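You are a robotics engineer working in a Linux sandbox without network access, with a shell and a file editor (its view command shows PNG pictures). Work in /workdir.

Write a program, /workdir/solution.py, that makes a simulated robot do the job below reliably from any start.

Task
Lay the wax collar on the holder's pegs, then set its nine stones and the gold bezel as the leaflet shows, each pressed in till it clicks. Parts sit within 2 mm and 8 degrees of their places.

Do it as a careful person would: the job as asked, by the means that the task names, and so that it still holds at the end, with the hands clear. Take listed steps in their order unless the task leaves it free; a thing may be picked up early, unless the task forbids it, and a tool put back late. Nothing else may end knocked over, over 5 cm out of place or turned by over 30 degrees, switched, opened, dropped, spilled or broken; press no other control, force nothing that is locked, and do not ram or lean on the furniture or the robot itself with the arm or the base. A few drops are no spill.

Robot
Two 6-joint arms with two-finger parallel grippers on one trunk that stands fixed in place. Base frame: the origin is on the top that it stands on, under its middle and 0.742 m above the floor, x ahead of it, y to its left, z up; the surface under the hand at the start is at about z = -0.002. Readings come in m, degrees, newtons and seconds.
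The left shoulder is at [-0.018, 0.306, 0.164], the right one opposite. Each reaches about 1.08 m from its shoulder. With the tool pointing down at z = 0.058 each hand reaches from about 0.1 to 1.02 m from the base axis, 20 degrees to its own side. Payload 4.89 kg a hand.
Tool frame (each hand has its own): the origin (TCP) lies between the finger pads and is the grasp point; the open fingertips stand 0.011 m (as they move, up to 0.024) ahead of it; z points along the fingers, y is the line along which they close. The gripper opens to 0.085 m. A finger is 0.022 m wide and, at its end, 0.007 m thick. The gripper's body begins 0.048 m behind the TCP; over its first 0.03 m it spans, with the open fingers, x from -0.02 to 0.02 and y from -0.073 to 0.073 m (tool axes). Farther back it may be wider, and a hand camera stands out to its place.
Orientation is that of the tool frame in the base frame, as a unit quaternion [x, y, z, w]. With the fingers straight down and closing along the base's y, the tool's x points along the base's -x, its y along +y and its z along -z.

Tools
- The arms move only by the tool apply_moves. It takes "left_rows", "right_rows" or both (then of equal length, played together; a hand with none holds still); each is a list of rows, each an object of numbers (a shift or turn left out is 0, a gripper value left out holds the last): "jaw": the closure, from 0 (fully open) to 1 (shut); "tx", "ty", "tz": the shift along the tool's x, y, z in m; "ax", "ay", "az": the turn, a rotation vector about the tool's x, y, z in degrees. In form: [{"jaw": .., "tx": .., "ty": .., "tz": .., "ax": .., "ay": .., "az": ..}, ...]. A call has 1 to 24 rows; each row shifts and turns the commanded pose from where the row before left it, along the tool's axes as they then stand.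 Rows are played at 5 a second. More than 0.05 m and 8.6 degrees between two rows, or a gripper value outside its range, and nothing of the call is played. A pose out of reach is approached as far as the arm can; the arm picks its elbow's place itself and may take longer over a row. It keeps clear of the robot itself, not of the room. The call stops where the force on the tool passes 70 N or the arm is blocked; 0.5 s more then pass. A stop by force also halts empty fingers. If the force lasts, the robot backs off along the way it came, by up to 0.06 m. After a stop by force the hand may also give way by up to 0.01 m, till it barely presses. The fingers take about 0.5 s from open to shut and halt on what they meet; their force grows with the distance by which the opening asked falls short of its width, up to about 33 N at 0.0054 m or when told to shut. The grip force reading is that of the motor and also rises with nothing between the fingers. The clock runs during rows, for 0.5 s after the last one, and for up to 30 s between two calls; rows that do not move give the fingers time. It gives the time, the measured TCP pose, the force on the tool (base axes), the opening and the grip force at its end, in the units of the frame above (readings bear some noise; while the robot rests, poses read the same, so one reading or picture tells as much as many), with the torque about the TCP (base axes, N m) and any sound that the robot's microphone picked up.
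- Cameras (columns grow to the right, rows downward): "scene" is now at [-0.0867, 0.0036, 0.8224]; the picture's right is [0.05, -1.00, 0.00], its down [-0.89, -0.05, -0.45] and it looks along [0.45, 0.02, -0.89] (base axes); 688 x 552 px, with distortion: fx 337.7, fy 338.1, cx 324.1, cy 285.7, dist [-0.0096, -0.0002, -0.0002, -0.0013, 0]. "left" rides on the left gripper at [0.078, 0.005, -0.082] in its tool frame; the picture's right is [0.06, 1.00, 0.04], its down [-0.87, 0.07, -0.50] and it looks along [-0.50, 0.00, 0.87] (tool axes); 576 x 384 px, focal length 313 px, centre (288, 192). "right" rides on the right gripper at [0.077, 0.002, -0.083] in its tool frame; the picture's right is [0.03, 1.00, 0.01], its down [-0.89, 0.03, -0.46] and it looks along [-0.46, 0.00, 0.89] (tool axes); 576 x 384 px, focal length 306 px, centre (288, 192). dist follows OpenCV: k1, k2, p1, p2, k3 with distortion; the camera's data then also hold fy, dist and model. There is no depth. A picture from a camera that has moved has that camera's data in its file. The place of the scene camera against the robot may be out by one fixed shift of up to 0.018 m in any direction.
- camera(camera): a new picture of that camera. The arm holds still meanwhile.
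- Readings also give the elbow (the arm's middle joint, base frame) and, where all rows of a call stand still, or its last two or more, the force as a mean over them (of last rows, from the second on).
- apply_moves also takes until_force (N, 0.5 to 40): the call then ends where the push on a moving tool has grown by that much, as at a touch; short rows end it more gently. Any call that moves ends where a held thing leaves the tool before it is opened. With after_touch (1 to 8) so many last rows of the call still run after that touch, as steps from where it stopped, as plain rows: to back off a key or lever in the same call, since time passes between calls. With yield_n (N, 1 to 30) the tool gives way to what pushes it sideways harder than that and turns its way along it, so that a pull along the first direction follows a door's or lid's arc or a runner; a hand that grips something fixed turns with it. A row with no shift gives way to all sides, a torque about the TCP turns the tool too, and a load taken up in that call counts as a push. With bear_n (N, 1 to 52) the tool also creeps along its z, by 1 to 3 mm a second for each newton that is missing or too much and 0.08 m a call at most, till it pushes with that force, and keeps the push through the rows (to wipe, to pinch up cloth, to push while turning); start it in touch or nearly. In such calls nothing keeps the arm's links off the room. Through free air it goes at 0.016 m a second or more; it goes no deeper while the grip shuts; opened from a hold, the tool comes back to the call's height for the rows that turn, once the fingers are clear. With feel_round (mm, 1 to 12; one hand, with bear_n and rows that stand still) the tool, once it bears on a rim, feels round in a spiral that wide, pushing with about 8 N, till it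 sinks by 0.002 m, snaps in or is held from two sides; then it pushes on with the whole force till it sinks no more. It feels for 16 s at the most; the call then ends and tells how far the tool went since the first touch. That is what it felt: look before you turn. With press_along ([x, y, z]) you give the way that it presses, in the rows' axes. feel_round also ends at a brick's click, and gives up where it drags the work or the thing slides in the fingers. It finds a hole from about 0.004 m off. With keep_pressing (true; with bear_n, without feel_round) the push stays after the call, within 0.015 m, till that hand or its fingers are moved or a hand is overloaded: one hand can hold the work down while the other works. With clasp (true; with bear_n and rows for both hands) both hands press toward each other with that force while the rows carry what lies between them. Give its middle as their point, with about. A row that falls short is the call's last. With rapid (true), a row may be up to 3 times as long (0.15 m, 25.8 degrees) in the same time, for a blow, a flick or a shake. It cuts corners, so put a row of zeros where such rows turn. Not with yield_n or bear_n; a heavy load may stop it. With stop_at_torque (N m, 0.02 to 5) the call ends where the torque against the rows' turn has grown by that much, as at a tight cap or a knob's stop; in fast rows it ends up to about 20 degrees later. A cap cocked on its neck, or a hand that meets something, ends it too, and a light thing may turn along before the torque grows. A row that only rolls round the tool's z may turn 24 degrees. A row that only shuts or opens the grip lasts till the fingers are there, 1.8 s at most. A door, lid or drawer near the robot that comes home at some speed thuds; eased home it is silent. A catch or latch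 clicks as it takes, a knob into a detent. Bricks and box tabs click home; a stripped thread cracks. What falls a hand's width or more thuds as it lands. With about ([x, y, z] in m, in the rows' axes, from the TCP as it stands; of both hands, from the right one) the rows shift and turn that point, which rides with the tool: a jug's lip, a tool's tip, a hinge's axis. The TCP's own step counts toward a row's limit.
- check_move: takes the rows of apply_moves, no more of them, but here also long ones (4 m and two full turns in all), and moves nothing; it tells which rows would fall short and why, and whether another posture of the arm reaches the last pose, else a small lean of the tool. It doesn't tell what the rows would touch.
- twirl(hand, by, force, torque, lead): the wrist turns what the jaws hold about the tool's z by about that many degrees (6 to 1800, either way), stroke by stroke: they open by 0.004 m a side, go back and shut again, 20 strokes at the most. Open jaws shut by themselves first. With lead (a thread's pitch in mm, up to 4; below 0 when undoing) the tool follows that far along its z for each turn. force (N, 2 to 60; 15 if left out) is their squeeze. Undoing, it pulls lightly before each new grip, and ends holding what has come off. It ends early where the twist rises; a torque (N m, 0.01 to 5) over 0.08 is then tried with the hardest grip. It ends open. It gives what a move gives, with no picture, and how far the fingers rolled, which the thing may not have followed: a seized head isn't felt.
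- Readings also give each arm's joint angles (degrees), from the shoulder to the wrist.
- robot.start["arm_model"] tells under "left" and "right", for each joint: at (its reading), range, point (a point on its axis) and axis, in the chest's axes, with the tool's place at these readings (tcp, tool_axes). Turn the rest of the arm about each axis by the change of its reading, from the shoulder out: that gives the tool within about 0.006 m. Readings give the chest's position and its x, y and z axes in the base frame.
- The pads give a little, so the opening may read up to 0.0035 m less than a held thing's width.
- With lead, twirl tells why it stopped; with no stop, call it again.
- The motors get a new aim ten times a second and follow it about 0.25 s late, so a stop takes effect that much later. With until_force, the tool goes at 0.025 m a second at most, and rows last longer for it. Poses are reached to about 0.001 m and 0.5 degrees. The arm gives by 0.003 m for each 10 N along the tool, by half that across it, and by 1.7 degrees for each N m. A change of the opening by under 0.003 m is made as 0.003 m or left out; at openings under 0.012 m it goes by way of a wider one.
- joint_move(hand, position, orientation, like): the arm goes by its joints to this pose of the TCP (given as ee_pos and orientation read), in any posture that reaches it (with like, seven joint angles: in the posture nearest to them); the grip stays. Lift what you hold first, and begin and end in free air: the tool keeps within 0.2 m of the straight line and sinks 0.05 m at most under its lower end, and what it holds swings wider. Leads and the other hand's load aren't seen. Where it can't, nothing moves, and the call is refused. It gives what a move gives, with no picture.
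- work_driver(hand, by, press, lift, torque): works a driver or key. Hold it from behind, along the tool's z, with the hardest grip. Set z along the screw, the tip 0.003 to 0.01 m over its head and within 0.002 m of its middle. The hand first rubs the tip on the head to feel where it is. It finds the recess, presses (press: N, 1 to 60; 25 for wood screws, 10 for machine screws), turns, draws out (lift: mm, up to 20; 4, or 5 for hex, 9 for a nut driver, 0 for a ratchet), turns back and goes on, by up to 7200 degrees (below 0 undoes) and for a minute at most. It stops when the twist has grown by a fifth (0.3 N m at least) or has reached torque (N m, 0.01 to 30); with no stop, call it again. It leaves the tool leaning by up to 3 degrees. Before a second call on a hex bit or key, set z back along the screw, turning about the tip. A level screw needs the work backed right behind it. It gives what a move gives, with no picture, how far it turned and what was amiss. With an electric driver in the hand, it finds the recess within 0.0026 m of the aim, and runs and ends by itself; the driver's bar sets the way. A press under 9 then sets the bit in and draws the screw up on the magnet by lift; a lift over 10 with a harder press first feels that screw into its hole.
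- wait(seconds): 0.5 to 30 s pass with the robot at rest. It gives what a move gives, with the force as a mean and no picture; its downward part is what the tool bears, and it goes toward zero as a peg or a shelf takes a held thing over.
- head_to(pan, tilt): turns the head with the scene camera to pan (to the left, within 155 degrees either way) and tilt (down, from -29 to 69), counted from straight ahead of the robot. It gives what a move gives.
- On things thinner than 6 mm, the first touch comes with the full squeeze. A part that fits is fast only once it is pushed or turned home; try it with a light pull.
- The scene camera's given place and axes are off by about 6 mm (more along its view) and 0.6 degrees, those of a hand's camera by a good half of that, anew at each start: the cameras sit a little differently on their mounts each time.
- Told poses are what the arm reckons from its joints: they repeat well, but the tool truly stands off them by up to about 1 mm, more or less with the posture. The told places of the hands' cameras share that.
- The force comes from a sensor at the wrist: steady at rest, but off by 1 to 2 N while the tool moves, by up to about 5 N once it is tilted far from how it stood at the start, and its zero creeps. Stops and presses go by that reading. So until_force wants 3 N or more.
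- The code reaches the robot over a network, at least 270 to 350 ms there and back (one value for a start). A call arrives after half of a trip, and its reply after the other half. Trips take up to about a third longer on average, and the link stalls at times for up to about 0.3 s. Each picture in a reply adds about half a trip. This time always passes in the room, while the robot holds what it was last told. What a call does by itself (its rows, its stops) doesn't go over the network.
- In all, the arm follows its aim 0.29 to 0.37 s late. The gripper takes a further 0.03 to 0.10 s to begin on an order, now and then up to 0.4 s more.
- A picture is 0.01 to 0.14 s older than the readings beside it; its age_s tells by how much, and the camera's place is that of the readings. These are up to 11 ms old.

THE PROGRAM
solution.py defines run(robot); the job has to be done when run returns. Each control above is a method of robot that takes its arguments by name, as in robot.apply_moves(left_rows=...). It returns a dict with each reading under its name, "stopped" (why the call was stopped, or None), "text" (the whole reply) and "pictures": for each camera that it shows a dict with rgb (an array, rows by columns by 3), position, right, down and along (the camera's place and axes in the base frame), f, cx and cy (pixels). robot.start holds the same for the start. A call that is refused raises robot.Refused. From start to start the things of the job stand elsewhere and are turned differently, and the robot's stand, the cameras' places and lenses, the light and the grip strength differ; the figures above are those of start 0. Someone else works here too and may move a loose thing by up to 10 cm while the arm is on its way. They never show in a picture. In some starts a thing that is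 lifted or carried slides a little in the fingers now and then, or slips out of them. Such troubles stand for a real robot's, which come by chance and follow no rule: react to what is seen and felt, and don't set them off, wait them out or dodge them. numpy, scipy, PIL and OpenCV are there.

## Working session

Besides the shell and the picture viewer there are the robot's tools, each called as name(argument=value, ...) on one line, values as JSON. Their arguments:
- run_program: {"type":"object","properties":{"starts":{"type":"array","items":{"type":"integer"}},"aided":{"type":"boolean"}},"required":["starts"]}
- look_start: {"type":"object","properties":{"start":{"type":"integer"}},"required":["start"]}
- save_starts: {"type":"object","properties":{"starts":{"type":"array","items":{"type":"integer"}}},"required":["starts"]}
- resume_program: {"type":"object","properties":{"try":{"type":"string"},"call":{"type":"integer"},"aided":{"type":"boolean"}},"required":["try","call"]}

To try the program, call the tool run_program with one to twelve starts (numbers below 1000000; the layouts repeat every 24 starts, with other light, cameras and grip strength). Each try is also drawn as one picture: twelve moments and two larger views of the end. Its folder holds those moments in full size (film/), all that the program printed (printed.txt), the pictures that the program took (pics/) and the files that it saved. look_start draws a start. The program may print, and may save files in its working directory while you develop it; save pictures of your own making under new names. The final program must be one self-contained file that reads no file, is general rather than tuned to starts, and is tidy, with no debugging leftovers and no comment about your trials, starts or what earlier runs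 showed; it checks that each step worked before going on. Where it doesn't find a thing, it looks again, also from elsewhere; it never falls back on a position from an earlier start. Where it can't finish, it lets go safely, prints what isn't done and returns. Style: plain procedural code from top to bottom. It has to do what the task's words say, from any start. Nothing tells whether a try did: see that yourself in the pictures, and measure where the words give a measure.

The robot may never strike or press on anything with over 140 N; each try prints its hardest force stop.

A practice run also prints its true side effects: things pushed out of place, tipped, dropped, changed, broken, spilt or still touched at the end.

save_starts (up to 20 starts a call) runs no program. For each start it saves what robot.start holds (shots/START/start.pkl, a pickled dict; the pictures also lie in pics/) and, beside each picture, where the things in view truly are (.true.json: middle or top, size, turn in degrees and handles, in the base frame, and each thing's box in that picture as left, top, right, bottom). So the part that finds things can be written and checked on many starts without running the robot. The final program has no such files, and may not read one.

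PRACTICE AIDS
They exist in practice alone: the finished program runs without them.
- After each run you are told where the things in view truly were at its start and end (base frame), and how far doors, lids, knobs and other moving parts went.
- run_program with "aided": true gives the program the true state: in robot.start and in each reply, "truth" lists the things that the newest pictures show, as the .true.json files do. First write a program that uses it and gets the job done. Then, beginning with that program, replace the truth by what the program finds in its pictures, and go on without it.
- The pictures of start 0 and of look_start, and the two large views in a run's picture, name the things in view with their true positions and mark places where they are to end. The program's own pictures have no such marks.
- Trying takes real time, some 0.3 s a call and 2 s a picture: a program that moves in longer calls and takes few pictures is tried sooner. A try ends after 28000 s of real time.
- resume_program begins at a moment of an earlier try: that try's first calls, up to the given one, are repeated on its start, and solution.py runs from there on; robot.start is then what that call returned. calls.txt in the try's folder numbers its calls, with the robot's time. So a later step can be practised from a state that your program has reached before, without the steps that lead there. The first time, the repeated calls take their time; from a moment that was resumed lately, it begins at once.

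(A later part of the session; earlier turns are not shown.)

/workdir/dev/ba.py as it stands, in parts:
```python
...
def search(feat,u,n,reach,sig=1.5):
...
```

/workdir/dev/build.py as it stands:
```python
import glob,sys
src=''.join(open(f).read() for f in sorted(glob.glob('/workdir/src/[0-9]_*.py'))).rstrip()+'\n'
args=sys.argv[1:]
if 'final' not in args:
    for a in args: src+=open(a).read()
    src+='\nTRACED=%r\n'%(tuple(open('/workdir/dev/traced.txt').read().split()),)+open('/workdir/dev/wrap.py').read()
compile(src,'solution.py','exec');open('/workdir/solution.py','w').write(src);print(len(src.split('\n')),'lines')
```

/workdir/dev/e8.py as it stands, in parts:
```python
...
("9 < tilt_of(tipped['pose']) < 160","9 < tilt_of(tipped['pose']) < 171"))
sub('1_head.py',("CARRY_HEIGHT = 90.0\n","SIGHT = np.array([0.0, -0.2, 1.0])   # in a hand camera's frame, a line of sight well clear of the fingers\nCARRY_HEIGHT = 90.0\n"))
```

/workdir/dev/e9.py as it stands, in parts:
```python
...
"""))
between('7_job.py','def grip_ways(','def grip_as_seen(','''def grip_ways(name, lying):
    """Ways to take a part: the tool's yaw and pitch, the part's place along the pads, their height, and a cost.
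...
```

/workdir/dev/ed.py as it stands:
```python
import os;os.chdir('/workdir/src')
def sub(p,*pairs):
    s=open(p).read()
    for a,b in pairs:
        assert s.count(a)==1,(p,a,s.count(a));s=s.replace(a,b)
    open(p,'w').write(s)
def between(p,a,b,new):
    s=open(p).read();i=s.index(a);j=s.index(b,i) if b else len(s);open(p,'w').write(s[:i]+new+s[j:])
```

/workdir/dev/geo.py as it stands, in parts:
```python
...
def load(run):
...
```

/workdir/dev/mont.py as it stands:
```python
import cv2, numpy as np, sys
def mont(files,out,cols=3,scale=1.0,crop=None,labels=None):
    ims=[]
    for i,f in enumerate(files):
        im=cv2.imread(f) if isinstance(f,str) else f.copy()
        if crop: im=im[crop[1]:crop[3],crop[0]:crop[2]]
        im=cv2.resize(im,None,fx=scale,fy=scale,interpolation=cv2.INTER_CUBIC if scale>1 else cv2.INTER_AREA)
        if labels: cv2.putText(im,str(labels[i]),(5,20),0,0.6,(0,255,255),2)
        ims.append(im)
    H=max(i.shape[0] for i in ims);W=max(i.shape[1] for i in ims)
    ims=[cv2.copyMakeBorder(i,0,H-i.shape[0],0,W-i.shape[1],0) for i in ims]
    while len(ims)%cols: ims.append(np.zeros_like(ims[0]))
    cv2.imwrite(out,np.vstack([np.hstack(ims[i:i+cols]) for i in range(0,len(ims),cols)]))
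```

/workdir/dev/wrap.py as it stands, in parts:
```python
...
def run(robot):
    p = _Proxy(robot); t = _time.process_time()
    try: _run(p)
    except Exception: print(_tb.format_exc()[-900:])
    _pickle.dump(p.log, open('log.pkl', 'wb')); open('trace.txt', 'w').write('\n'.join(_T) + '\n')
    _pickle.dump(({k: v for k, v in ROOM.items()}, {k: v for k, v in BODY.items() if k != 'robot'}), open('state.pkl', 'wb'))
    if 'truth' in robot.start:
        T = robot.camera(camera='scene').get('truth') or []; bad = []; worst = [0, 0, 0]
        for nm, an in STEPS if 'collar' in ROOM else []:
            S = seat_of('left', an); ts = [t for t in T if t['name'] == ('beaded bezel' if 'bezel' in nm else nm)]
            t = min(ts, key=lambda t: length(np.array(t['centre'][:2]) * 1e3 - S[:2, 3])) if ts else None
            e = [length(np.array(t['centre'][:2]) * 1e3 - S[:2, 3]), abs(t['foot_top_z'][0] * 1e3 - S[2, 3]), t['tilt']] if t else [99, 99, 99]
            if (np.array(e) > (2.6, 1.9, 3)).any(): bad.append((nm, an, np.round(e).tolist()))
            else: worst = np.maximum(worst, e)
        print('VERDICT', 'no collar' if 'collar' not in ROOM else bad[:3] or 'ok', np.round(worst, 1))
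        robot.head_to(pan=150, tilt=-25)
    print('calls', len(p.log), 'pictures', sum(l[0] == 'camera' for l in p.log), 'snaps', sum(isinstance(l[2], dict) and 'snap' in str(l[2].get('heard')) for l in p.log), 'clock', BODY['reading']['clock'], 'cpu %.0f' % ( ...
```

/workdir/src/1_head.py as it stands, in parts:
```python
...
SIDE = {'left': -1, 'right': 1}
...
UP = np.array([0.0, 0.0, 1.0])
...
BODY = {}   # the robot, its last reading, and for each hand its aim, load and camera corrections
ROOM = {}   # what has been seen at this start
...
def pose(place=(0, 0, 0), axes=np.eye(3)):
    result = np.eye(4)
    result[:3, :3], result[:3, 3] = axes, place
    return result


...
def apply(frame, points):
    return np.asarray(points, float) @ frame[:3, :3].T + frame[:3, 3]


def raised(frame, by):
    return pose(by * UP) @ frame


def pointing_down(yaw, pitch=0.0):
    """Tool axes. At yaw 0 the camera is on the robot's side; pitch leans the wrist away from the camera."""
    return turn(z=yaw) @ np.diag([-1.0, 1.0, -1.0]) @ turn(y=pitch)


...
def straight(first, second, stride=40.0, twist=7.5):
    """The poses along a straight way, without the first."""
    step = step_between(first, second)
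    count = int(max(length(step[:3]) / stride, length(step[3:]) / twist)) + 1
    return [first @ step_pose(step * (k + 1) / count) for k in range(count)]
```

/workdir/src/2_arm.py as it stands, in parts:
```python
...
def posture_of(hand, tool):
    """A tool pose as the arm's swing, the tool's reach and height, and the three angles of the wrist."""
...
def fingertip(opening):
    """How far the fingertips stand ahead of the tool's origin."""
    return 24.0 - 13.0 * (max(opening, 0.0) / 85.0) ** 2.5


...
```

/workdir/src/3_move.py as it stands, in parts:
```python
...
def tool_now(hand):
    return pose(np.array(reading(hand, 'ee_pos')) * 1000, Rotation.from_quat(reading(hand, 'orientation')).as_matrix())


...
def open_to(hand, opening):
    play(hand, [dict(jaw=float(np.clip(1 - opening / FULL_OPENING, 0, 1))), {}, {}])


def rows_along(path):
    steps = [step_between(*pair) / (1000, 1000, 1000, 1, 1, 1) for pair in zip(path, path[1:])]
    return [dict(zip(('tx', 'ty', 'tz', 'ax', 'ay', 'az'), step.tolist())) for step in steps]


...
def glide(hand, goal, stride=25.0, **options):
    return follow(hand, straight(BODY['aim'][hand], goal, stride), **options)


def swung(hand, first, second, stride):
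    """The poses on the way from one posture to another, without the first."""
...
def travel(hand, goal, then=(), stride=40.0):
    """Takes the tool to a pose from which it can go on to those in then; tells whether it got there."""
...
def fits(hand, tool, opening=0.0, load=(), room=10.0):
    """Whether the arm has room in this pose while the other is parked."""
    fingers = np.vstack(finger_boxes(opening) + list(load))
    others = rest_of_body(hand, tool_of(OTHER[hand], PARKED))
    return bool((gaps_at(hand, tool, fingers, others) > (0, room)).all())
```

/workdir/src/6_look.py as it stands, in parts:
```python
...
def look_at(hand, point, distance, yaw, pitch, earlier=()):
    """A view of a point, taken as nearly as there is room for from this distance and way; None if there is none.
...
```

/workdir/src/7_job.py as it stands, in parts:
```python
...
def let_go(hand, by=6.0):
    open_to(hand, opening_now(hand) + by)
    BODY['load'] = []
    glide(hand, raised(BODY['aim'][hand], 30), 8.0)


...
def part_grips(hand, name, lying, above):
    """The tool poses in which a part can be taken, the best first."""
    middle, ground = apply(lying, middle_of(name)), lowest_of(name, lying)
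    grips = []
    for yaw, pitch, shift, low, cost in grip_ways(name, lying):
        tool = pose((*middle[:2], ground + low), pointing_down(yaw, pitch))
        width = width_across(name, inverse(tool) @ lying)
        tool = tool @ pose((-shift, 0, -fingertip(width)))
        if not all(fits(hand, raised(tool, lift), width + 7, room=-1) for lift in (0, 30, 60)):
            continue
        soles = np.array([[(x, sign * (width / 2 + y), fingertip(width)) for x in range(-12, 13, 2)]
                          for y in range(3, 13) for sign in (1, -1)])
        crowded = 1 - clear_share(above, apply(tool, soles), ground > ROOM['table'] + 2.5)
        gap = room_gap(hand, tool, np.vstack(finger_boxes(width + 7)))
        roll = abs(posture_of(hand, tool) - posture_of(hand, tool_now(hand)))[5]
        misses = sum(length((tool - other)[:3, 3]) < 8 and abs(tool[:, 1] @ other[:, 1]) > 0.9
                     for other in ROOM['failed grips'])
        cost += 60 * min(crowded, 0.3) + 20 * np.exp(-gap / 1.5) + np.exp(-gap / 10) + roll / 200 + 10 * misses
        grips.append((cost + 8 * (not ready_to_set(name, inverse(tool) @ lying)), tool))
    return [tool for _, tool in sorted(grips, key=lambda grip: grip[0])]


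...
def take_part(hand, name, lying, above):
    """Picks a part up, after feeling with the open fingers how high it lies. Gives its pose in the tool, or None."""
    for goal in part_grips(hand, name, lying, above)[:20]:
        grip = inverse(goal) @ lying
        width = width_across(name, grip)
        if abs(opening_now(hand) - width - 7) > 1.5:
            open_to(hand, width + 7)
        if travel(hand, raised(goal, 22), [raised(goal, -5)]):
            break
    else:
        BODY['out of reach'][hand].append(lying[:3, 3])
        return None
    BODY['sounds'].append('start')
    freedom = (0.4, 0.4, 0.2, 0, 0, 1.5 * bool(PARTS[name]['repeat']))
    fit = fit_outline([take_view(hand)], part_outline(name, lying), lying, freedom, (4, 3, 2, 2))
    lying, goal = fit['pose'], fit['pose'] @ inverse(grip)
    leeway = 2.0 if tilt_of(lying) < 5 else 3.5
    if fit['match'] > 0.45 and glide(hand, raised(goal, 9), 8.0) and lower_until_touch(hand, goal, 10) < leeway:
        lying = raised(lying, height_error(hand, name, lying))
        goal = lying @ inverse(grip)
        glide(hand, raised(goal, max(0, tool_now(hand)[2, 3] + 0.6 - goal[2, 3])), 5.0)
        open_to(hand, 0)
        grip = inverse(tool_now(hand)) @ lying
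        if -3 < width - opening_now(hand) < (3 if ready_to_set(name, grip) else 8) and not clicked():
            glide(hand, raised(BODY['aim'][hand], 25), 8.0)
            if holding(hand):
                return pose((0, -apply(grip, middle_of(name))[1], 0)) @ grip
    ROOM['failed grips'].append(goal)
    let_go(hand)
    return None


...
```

run_program(starts=[100,101], aided=true)

```text
start 100: the program crashed; ended at 944 s after 643 calls; force stops 0; side effects: none; picture: runs/039_start100/film.png
truly, at the start (base frame, m): wax collar model middle [0.315, 0.317, 0.009], turned -46.0 degrees; large oval stone middle [0.455, -0.353, -0.002], turned 141.0 degrees; square stone middle [0.257, -0.181, 0.004], turned -22.0 degrees; small oval stone middle [0.092, -0.002, -0.003], turned -28.0 degrees; small oval stone middle [0.424, -0.172, -0.003], turned -33.0 degrees; round stone middle [0.147, -0.132, -0.003], turned 60.0 degrees; round stone middle [0.41, -0.27, -0.003], turned 89.0 degrees; small round stone middle [0.409, -0.219, -0.003], turned -106.0 degrees; small round stone middle [0.434, 0.044, -0.003], turned 3.0 degrees; beaded bezel middle [0.26, -0.35, -0.004], turned 69.0 degrees; leaflet middle [0.599, 0.029, 0.126], turned -97.0 degrees; shellac jar middle [0.611, -0.353, 0.045], turned -95.0 degrees; talc jar middle [0.523, -0.695, 0.045], turned -154.0 degrees; stone sorting board middle [0.299, -0.205, -0.005], turned -93.0 degrees
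truly, at the end (base frame, m): wax collar model middle [0.311, 0.072, 0.025], turned -96.0 degrees; large oval stone middle [0.278, 0.076, 0.031], turned -96.0 degrees; square stone middle [0.14, -0.345, -0.003], turned 103.0 degrees; small oval stone middle [0.092, -0.002, -0.003], turned -28.0 degrees; round stone middle [0.147, -0.132, -0.003], turned 60.0 degrees; small round stone middle [0.434, 0.044, -0.003], turned 3.0 degrees; beaded bezel middle [0.278, 0.076, 0.029], turned 84.0 degrees
Not done: square stone, square stone, small oval stone, small oval stone, round stone, round stone, small round stone, small round stone
VERDICT [('square stone', 20.2, [413.0, 34.0, 0.0]), ('square stone', -20.2, [476.0, 34.0, 0.0]), ('small oval stone', 37.45, [200.0, 34.0, 0.0])] [0.2 0.7 0. ]
Traceback (most recent call last):
  File "solution.py", line 1622, in run
    robot.head_to(pan=150, tilt=-25)
    ~~~~~~~~~~~~~^^^^^^^^^^^^^^^^^^^
Refused: no such method

start 101: the program crashed; ended at 900 s after 444 calls; force stops 0; side effects: none; picture: runs/039_start101/film.png
truly, at the start (base frame, m): wax collar model middle [0.259, 0.397, 0.016], turned 115.0 degrees; large oval stone middle [0.44, -0.354, 0.005], turned 25.0 degrees; square stone middle [0.158, -0.055, 0.005], turned 58.0 degrees; square stone middle [0.229, -0.011, 0.005], turned -132.0 degrees; small oval stone middle [0.123, -0.188, 0.005], turned 119.0 degrees; small oval stone middle [0.378, 0.04, 0.005], turned 143.0 degrees; round stone middle [0.405, -0.222, 0.005], turned -39.0 degrees; round stone middle [0.435, -0.275, 0.005], turned 80.0 degrees; beaded bezel middle [0.423, -0.139, 0.003], turned -44.0 degrees; shellac jar middle [0.641, -0.424, 0.046], turned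 -114.0 degrees; stone paper carton middle [0.673, 0.474, 0.035], turned -62.0 degrees; leaflet middle [0.587, -0.051, 0.131], turned -91.0 degrees; model rest middle [0.245, 0.388, 0.006], turned -74.0 degrees
truly, at the end (base frame, m): wax collar model middle [0.305, 0.055, 0.031], turned -94.0 degrees; large oval stone middle [0.273, 0.058, 0.037], turned 86.0 degrees; square stone middle [0.277, 0.027, 0.036], turned -3.0 degrees; square stone middle [0.281, 0.087, 0.036], turned 176.0 degrees; small oval stone middle [0.288, 0.003, 0.036], turned 85.0 degrees; small oval stone middle [0.295, 0.11, 0.036], turned 85.0 degrees; round stone middle [0.313, 0.126, 0.036], turned 53.0 degrees; small round stone middle [0.334, 0.136, 0.036], turned -108.0 degrees; beaded bezel middle [0.273, 0.058, 0.035], turned -94.0 degrees
The collar is laid and all parts are in.
VERDICT [('round stone', 53.7, [143.0, 0.0, 0.0])] [1.6 0.1 0. ]
Traceback (most recent call last):
  File "solution.py", line 1622, in run
    robot.head_to(pan=150, tilt=-25)
    ~~~~~~~~~~~~~^^^^^^^^^^^^^^^^^^^
Refused: no such method
```

```bash
cd /workdir/dev && python - <<'E'
from ed import *
sub('../dev/wrap.py',("        robot.head_to(pan=150, tilt=-25)\n",""),
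("        T = robot.camera(camera='scene').get('truth') or []; bad = []; worst = [0, 0, 0]\n",
"""        T = robot.camera(camera='scene').get('truth') or []; bad = []; worst = [0, 0, 0]
        try: look_at('left', apply(ROOM['holder']['left'], (0, -55, 0)), 260, 0, 15); T += p.log[-1][2].get('truth') or []
        except Exception as e: print(e)
"""))
E
python dig.py -a 039_* | cut -c1-900; grep -n "take_part(right square" -A12 ../runs/039_start100/trace.txt | head -16 | cut -c1-220
```

```text
== /workdir/runs/039_start100
33 measure_ l .93 s1.05 370.4 66.3 21.6 y-96.2
52 measure_ r .92 s1.05 370.2 66.1 21.1 y-96.2
75 lay_coll < locr .89 .89 taker .85 h-2.0 light carryr .92 h0.2 locr .89 .89
109 large oval 0.00 [R f.94 take<-0.2 -0.0 26.7> .88 h-3.2 seat .71 h1.7 p
135 gold bezel 0.00 [L f.75 take<0.3 -0.0 26.4> .79 h-5.0 seat .77 h1.5 p
163 square 20.20 [R f.69 f.77 take-FAIL XXXXXXX [L f.89 take-FAIL XX [L f.91 take-FAIL XX [R f.83 take-FAIL XXXXXXX [L f.91 take-FAIL XX [R f.80 take-FAIL XXXXXXX [L f.92 take-FAIL XX [R f.78 take-FAIL XXXXXXX [L f.91 take-FAIL XX [R f.79 take-FAIL XXXXXXX [L f.92 take-FAIL XX [R f.80 take-FAIL XXXXXXX [L f.93 take-FAIL X [R f.80 take-FAIL XXXXXXX [L f.92 take-FAIL X [R f.79 take-FAIL XXXXXXX
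== /workdir/runs/039_start101
33 measure_ l .92 s1.00 361.0 51.5 27.2 y-93.7
52 measure_ r .92 s1.00 361.0 51.4 26.9 y-93.6
75 lay_coll < locr .90 .90 taker .86 h-1.8 light carryr .81 h-0.1 locr .92 .92
113 large oval 0.00 [R f.93 .91 take<-0.1 0.0 27.5> .89 h-3.4 seat .86 h1.8 p
139 gold bezel 0.00 [R f.88 take<-0.2 0.0 26.1> .87 h-4.3 seat .81 h1.7 p
165 square 20.20 [R f.99 .99 take<-0.2 -0.0 27.4> .91 h-3.7 seat .87 h1.9 p
191 square -20.20 [R f.98 .98 take<-7.1 0.0 27.5> .91 h-3.8 PUTDOWN h-0.1 [R f.97 .96 take<-0.1 0.0 27.4> .84 h-3.7 seat .70 h1.6 p
240 small oval 37.45 [L f.95 .95 take<0.5 -0.0 27.8> .85 h-3.0 seat .77 h2.0 p *SNAP
268 small oval -37.4 [L f.78 .76 take<-9.4 -0.0 27.5> .93 h-3.3 PUTDOWN h0.5 [L f.89 .88 take<0.3 0.0 27.5> .77 h-3.1 seat .95 h1.8 p
318 round 53.70 [L f.91 .91 take<-0.3 0.0 27.4> .69 h-3.3 seat .59 h2.4 p top h1.0 p
353 round -53.70 [L f.94 .94 take<0.2 -0.0 27.7> .95 h-2.9 seat .90 h1.9 p
378 small round 68.8 [L f.88 take<0.2 0.0 27.7> .95 h-3.6 seat .97 h2.1 p
405 small round -68. [L f.90 f.92 f.91 take<0.3 -0.0 27.7> .91 h-3.8 seat .96 h1.4 p
177: 176  take_part(right square stone <139.8 -345.7 -7.9 y13.4 t0.0> view) -> None
178- 176   open_to(right 21.28) -> None | <154.1 -331.5 86.9 y-150.2 t35.1> F[-1.6, 2.7, 2.7] op20.8 g0.0  
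179- 177   travel(right <153.3 -342.5 38.8 y13.4 t52.0>) -> False | <154.1 -331.5 86.9 y-150.2 t35.1> F[-1.6, 2.7, 2.7] op20.8 g0.0  
180- 181   open_to(right 23.75) -> None | <154.1 -331.5 86.9 y-150.2 t35.1> F[-1.4, 2.7, 2.8] op24.0 g0.2  
181- 182   travel(right <152.0 -339.1 38.7 y28.4 t52.0>) -> False | <154.1 -331.5 86.9 y-150.2 t35.1> F[-1.4, 2.7, 2.8] op24.0 g0.2  
182- 186   travel(right <149.8 -336.2 38.7 y43.4 t52.0>) -> False | <154.1 -331.5 86.9 y-150.2 t35.1> F[-1.4, 2.7, 2.8] op24.0 g0.2  
183- 190   travel(right <140.2 -331.9 38.7 y88.4 t52.0>) -> False | <154.1 -331.5 86.9 y-150.2 t35.1> F[-1.4, 2.7, 2.8] op24.0 g0.2  
184- 194   open_to(right 21.28) -> None | <154.1 -331.5 86.9 y-150.2 t35.1> F[-1.7, 2.6, 2.8] op20.8 g0.0  
185- 195   travel(right <136.6 -332.2 38.8 y103.4 t52.0>) -> False | <154.1 -331.5 86.9 y-150.2 t35.1> F[-1.7, 2.6, 2.8] op20.8 g0.0  
186- 199   open_to(right 25.08) -> None | <154.1 -331.5 86.9 y-150.2 t35.1> F[-1.5, 2.7, 2.8] op24.8 g0.1  
187- 200   travel(right <143.8 -332.5 38.7 y73.4 t52.0>) -> False | <154.1 -331.5 86.9 y-150.2 t35.1> F[-1.5, 2.7, 2.8] op24.8 g0.1  
188- 204   travel(right <147.1 -333.9 38.7 y58.4 t52.0>) -> False | <154.1 -331.5 86.9 y-150.2 t35.1> F[-1.5, 2.7, 2.8] op24.8 g0.1  
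189- 208  check_sighting(square stone [139.83, -345.67, -3.3]) -> (left <140.0 -345.7 -7.8 y13.5 t0.0> view)
--
232: 255  take_part(right square stone <140.0 -345.6 -7.9 y13.6 t0.0> view) -> None
233- 255   open_to(right 21.28) -> None | <129.4 -317.7 84.8 y-80.0 t39.6> F[2.9, 0.8, 1.6] op21.2 g0.1  
```

```bash
cd /workdir/dev && python - <<'E'
from lib import *
L=pickle.load(open('/workdir/runs/039_start100/log.pkl','rb'))
for i,l in enumerate(L):
    if l[0]=='check_move' and 176<i<208 and L[i-1][0]!='check_move' or i in(186,190,204): print(i,len(l[1]['right_rows']),l[2]['text'][27:260])
print(L[176][0],L[175][0])
E
cat > x8.py <<'E'
def run(robot):
    BODY.update(robot=robot, reading=robot.start, sounds=[], load=[]); h = 'right'
    BODY['aim'] = {k: tool_now(k) for k in SIDE}
    import re
    for yaw in (13, 43, 73, 103):
      for pitch in (45, 52, 62, 70):
        out = ''
        for z in (60, 30, 15, 5, -4):
            T = pose((139.8, -345.7, z), pointing_down(yaw, pitch)) @ pose((8, 0, -fingertip(15)))
            P = swung(h, posture_of(h, tool_now(h)), posture_of(h, pose((40, 40, 60)) @ T), 40) + straight(pose((40, 40, 60)) @ T, T)
            P = [tool_now(h)] + P; k = np.unique(np.linspace(0, len(P) - 1, 25).round().astype(int))
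            t = robot.check_move(right_rows=rows_along([P[j] for j in k]))['text']
            m = re.search(r'row ([\d, ]+) \(row \d+: (.*?); short by (\S+)', t)
            out += ' | ok' if not m else ' | %d %s %s' % (len(m[1].split(',')), m[2][-12:], m[3])
        print(yaw, pitch, out)
E
python build.py x8.py
```

```text
177 24 : row 22, 23, 24 (row 22: the arm would meet the robot's body; short by 0.013 m and 3.0 degrees; another posture of the arm reaches the last pose)
182 24 : row 22, 23, 24 (row 22: the arm would meet the robot's body; short by 0.009 m and 3.0 degrees; another posture of the arm reaches the last pose)
186 24 : row 22, 23, 24 (row 22: the arm would meet the robot's body; short by 0.005 m and 3.0 degrees; another posture of the arm reaches the last pose)
190 24 : row 23, 24 (row 23: the arm would meet the robot's body; short by 0.025 m and 5.0 degrees; another posture of the arm reaches the last pose)
195 24 : row 23, 24 (row 23: the arm would meet the robot's body; short by 0.026 m and 6.0 degrees; no clear posture reaches the last pose from here; it does with the tool turned by [-15.0, -3.0, 0.0] degrees about the base axes)
200 24 : row 22, 23, 24 (row 22: the arm would meet the robot's body; short by 0.012 m and 6.0 degrees; another posture of the arm reaches the last pose)
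204 24 : row 22, 23, 24 (row 22: the arm would meet the robot's body; short by 0.009 m and 4.0 degrees; another posture of the arm reaches the last pose)
apply_moves camera
1640 lines
```

resume_program(try="039_start100", call=176)

```text
start 100: the program ran to its end; ended at 394 s after 80 calls; force stops 0; side effects: none; picture: runs/040_start100/film.png
truly, at the start (base frame, m): wax collar model middle [0.315, 0.317, 0.009], turned -46.0 degrees; large oval stone middle [0.455, -0.353, -0.002], turned 141.0 degrees; square stone middle [0.257, -0.181, 0.004], turned -22.0 degrees; small oval stone middle [0.092, -0.002, -0.003], turned -28.0 degrees; small oval stone middle [0.424, -0.172, -0.003], turned -33.0 degrees; round stone middle [0.147, -0.132, -0.003], turned 60.0 degrees; round stone middle [0.41, -0.27, -0.003], turned 89.0 degrees; small round stone middle [0.409, -0.219, -0.003], turned -106.0 degrees; small round stone middle [0.434, 0.044, -0.003], turned 3.0 degrees; beaded bezel middle [0.26, -0.35, -0.004], turned 69.0 degrees; leaflet middle [0.599, 0.029, 0.126], turned -97.0 degrees; shellac jar middle [0.611, -0.353, 0.045], turned -95.0 degrees; talc jar middle [0.523, -0.695, 0.045], turned -154.0 degrees; stone sorting board middle [0.299, -0.205, -0.005], turned -93.0 degrees
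truly, at the end (base frame, m): wax collar model middle [0.311, 0.072, 0.025], turned -96.0 degrees; large oval stone middle [0.278, 0.076, 0.031], turned -96.0 degrees; square stone middle [0.257, -0.181, 0.004], turned -22.0 degrees; square stone middle [0.14, -0.345, -0.003], turned 103.0 degrees; small oval stone middle [0.092, -0.002, -0.003], turned -28.0 degrees; small oval stone middle [0.424, -0.172, -0.003], turned -33.0 degrees; round stone middle [0.147, -0.132, -0.003], turned 60.0 degrees; small round stone middle [0.409, -0.219, -0.003], turned -106.0 degrees; small round stone middle [0.434, 0.044, -0.003], turned 3.0 degrees; beaded bezel middle [0.278, 0.076, 0.029], turned 84.0 degrees; stone sorting board middle [0.299, -0.205, -0.005], turned -93.0 degrees
13 45  | 1 robot's body 0.009 | 1 robot's body 0.016 | 1 robot's body 0.016 | ok | ok
13 52  | 1 robot's body 0.007 | 1 robot's body 0.014 | 1 robot's body 0.014 | ok | ok
13 62  | 1 robot's body 0.005 | 1 robot's body 0.009 | 1 robot's body 0.009 | ok | ok
13 70  | ok | 1 robot's body 0.006 | 1 robot's body 0.006 | ok | ok
43 45  | 1 robot's body 0.007 | 1 robot's body 0.013 | 1 robot's body 0.013 | ok | ok
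43 52  | 1 robot's body 0.006 | 1 robot's body 0.009 | 1 robot's body 0.009 | ok | ok
43 62  | ok | 1 robot's body 0.006 | 1 robot's body 0.006 | ok | ok
43 70  | ok | ok | ok | ok | ok
73 45  | 1 robot's body 0.011 | 1 robot's body 0.022 | 1 robot's body 0.022 | 1 robot's body 0.021 | ok
73 52  | 1 robot's body 0.01 | 1 robot's body 0.019 | 1 robot's body 0.02 | ok | ok
73 62  | 1 robot's body 0.009 | 1 robot's body 0.015 | 1 robot's body 0.015 | ok | ok
73 70  | 1 robot's body 0.008 | 1 robot's body 0.013 | 1 robot's body 0.013 | ok | ok
103 45  | 1 robot's body 0.015 | 1 robot's body 0.025 | 1 robot's body 0.025 | 1 robot's body 0.025 | 1 robot's body 0.021
103 52  | 1 robot's body 0.015 | 1 robot's body 0.023 | 1 robot's body 0.023 | 1 robot's body 0.023 | 1 robot's body 0.01
103 62  | 1 robot's body 0.015 | 1 robot's body 0.021 | 1 robot's body 0.022 | 1 robot's body 0.022 | ok
103 70  | 1 robot's body 0.015 | 1 robot's body 0.02 | 1 robot's body 0.02 | 1 robot's body 0.02 | ok
calls 81 pictures 0 snaps 0 clock 369.6 cpu 0
```

```bash
cd /workdir/dev && cat > x8.py <<'E'
def run(robot):
    BODY.update(robot=robot, reading=robot.start, sounds=[], load=[]); h = 'right'
    BODY['aim'] = {k: tool_now(k) for k in SIDE}
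    import re
    for op in (22, 14):
     open_to(h, op)
     for yaw, pitch in ((13, 52), (43, 52), (43, 35), (73, 52), (223, -35)):
        out = ''
        for z in (100, 60, 30, 15, 11, 8, 5, 2, -1, -4, -8):
            T = pose((139.8, -345.7, z), pointing_down(yaw, pitch)) @ pose((8 * np.sign(pitch), 0, -fingertip(15)))
            Q = [pose(d * np.array([.73, .68, 0])) @ T for d in range(33, -13, -3)]
            P = [tool_now(h)] + swung(h, posture_of(h, tool_now(h)), posture_of(h, Q[0]), 40)
            P = [P[j] for j in np.linspace(0, len(P) - 1, 8).round().astype(int)] + Q
            t = robot.check_move(right_rows=rows_along(P))['text']
            m = re.search(r'row ([\d, ]+) \(row', t); bad = [int(a) for a in m[1].split(',')] if m else []
            bad = [33 - 3 * (b - 8) for b in bad if b >= 8]
            out += ' %d:%s' % (z, '%d..%d' % (bad[0], bad[-1]) if bad else 'ok')
        print(op, yaw, pitch, out)
E
python build.py x8.py
```

```text
1643 lines
```

resume_program(try="039_start100", call=176)

```text
start 100: the program ran to its end; ended at 406 s after 112 calls; force stops 0; side effects: none; picture: runs/041_start100/film.png
truly, at the start (base frame, m): wax collar model middle [0.315, 0.317, 0.009], turned -46.0 degrees; large oval stone middle [0.455, -0.353, -0.002], turned 141.0 degrees; square stone middle [0.257, -0.181, 0.004], turned -22.0 degrees; small oval stone middle [0.092, -0.002, -0.003], turned -28.0 degrees; small oval stone middle [0.424, -0.172, -0.003], turned -33.0 degrees; round stone middle [0.147, -0.132, -0.003], turned 60.0 degrees; round stone middle [0.41, -0.27, -0.003], turned 89.0 degrees; small round stone middle [0.409, -0.219, -0.003], turned -106.0 degrees; small round stone middle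 [0.434, 0.044, -0.003], turned 3.0 degrees; beaded bezel middle [0.26, -0.35, -0.004], turned 69.0 degrees; leaflet middle [0.599, 0.029, 0.126], turned -97.0 degrees; shellac jar middle [0.611, -0.353, 0.045], turned -95.0 degrees; talc jar middle [0.523, -0.695, 0.045], turned -154.0 degrees; stone sorting board middle [0.299, -0.205, -0.005], turned -93.0 degrees
truly, at the end (base frame, m): wax collar model middle [0.311, 0.072, 0.025], turned -96.0 degrees; large oval stone middle [0.278, 0.076, 0.031], turned -96.0 degrees; square stone middle [0.257, -0.181, 0.004], turned -22.0 degrees; square stone middle [0.14, -0.345, -0.003], turned 103.0 degrees; small oval stone middle [0.092, -0.002, -0.003], turned -28.0 degrees; small oval stone middle [0.424, -0.172, -0.003], turned -33.0 degrees; round stone middle [0.147, -0.132, -0.003], turned 60.0 degrees; small round stone middle [0.409, -0.219, -0.003], turned -106.0 degrees; small round stone middle [0.434, 0.044, -0.003], turned 3.0 degrees; beaded bezel middle [0.278, 0.076, 0.029], turned 84.0 degrees; stone sorting board middle [0.299, -0.205, -0.005], turned -93.0 degrees
22 13 52  100:-6..-12 60:3..-12 30:3..-12 15:0..-12 11:-6..-12 8:-9..-12 5:ok 2:ok -1:ok -4:ok -8:ok
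22 43 52  100:ok 60:3..-12 30:3..-12 15:-3..-12 11:-9..-12 8:-12..-12 5:ok 2:ok -1:ok -4:ok -8:ok
22 43 35  100:-3..-12 60:6..-12 30:6..-12 15:0..-12 11:-3..-12 8:-3..-12 5:-6..-12 2:-9..-12 -1:-9..-12 -4:-9..-12 -8:-12..-12
22 73 52  100:ok 60:6..-12 30:33..-12 15:33..-12 11:33..-12 8:33..-12 5:33..-12 2:33..-12 -1:33..-12 -4:33..-12 -8:33..-12
22 223 -35  100:-3..-12 60:6..-12 30:6..-12 15:0..-12 11:-3..-12 8:-3..-12 5:-6..-12 2:-9..-12 -1:-9..-12 -4:-12..-12 -8:ok
14 13 52  100:-9..-12 60:3..-12 30:3..-12 15:0..-12 11:-6..-12 8:-9..-12 5:ok 2:ok -1:ok -4:ok -8:ok
14 43 52  100:ok 60:3..-12 30:3..-12 15:-3..-12 11:-9..-12 8:-12..-12 5:ok 2:ok -1:ok -4:ok -8:ok
14 43 35  100:-3..-12 60:6..-12 30:6..-12 15:0..-12 11:-3..-12 8:-3..-12 5:-6..-12 2:-9..-12 -1:-9..-12 -4:-9..-12 -8:-12..-12
14 73 52  100:ok 60:6..-12 30:6..-12 15:3..-12 11:-3..-12 8:-6..-12 5:-9..-12 2:-12..-12 -1:ok -4:ok -8:ok
14 223 -35  100:-3..-12 60:6..-12 30:6..-12 15:0..-12 11:-3..-12 8:-3..-12 5:-6..-12 2:-9..-12 -1:-9..-12 -4:-12..-12 -8:ok
calls 113 pictures 0 snaps 0 clock 389.6 cpu 0
```

```bash
cd /workdir/dev && python - <<'E'
from ed import *
sub('1_head.py',('def pointing_down(','''def drawn_back(tool, by):
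    """The tool pose this much higher, and a little back toward the wrist where that leans."""
    return pose(by * (UP - tool[:3, 2] * (1, 1, 0))) @ tool


def pointing_down('''))
sub('7_job.py',("        if not all(fits(hand, raised(tool, lift), width + 7, room=-1) for lift in (0, 30, 60)):\n",
"""        stages = tool, drawn_back(tool, 22), raised(drawn_back(tool, 22), 40)
        if not all(fits(hand, stage, width + 7, room=-1) for stage in stages):
"""),
("        if travel(hand, raised(goal, 22), [raised(goal, -5)]):","        if travel(hand, drawn_back(goal, 22), [raised(goal, 9), goal]):"),
("""            glide(hand, raised(BODY['aim'][hand], 25), 8.0)
            if holding""","""            glide(hand, drawn_back(BODY['aim'][hand], 25), 8.0)
            if holding"""),
("    glide(hand, raised(BODY['aim'][hand], 30), 8.0)","    glide(hand, drawn_back(BODY['aim'][hand], 30), 8.0)"))
E
python build.py
```

```text
1631 lines
```

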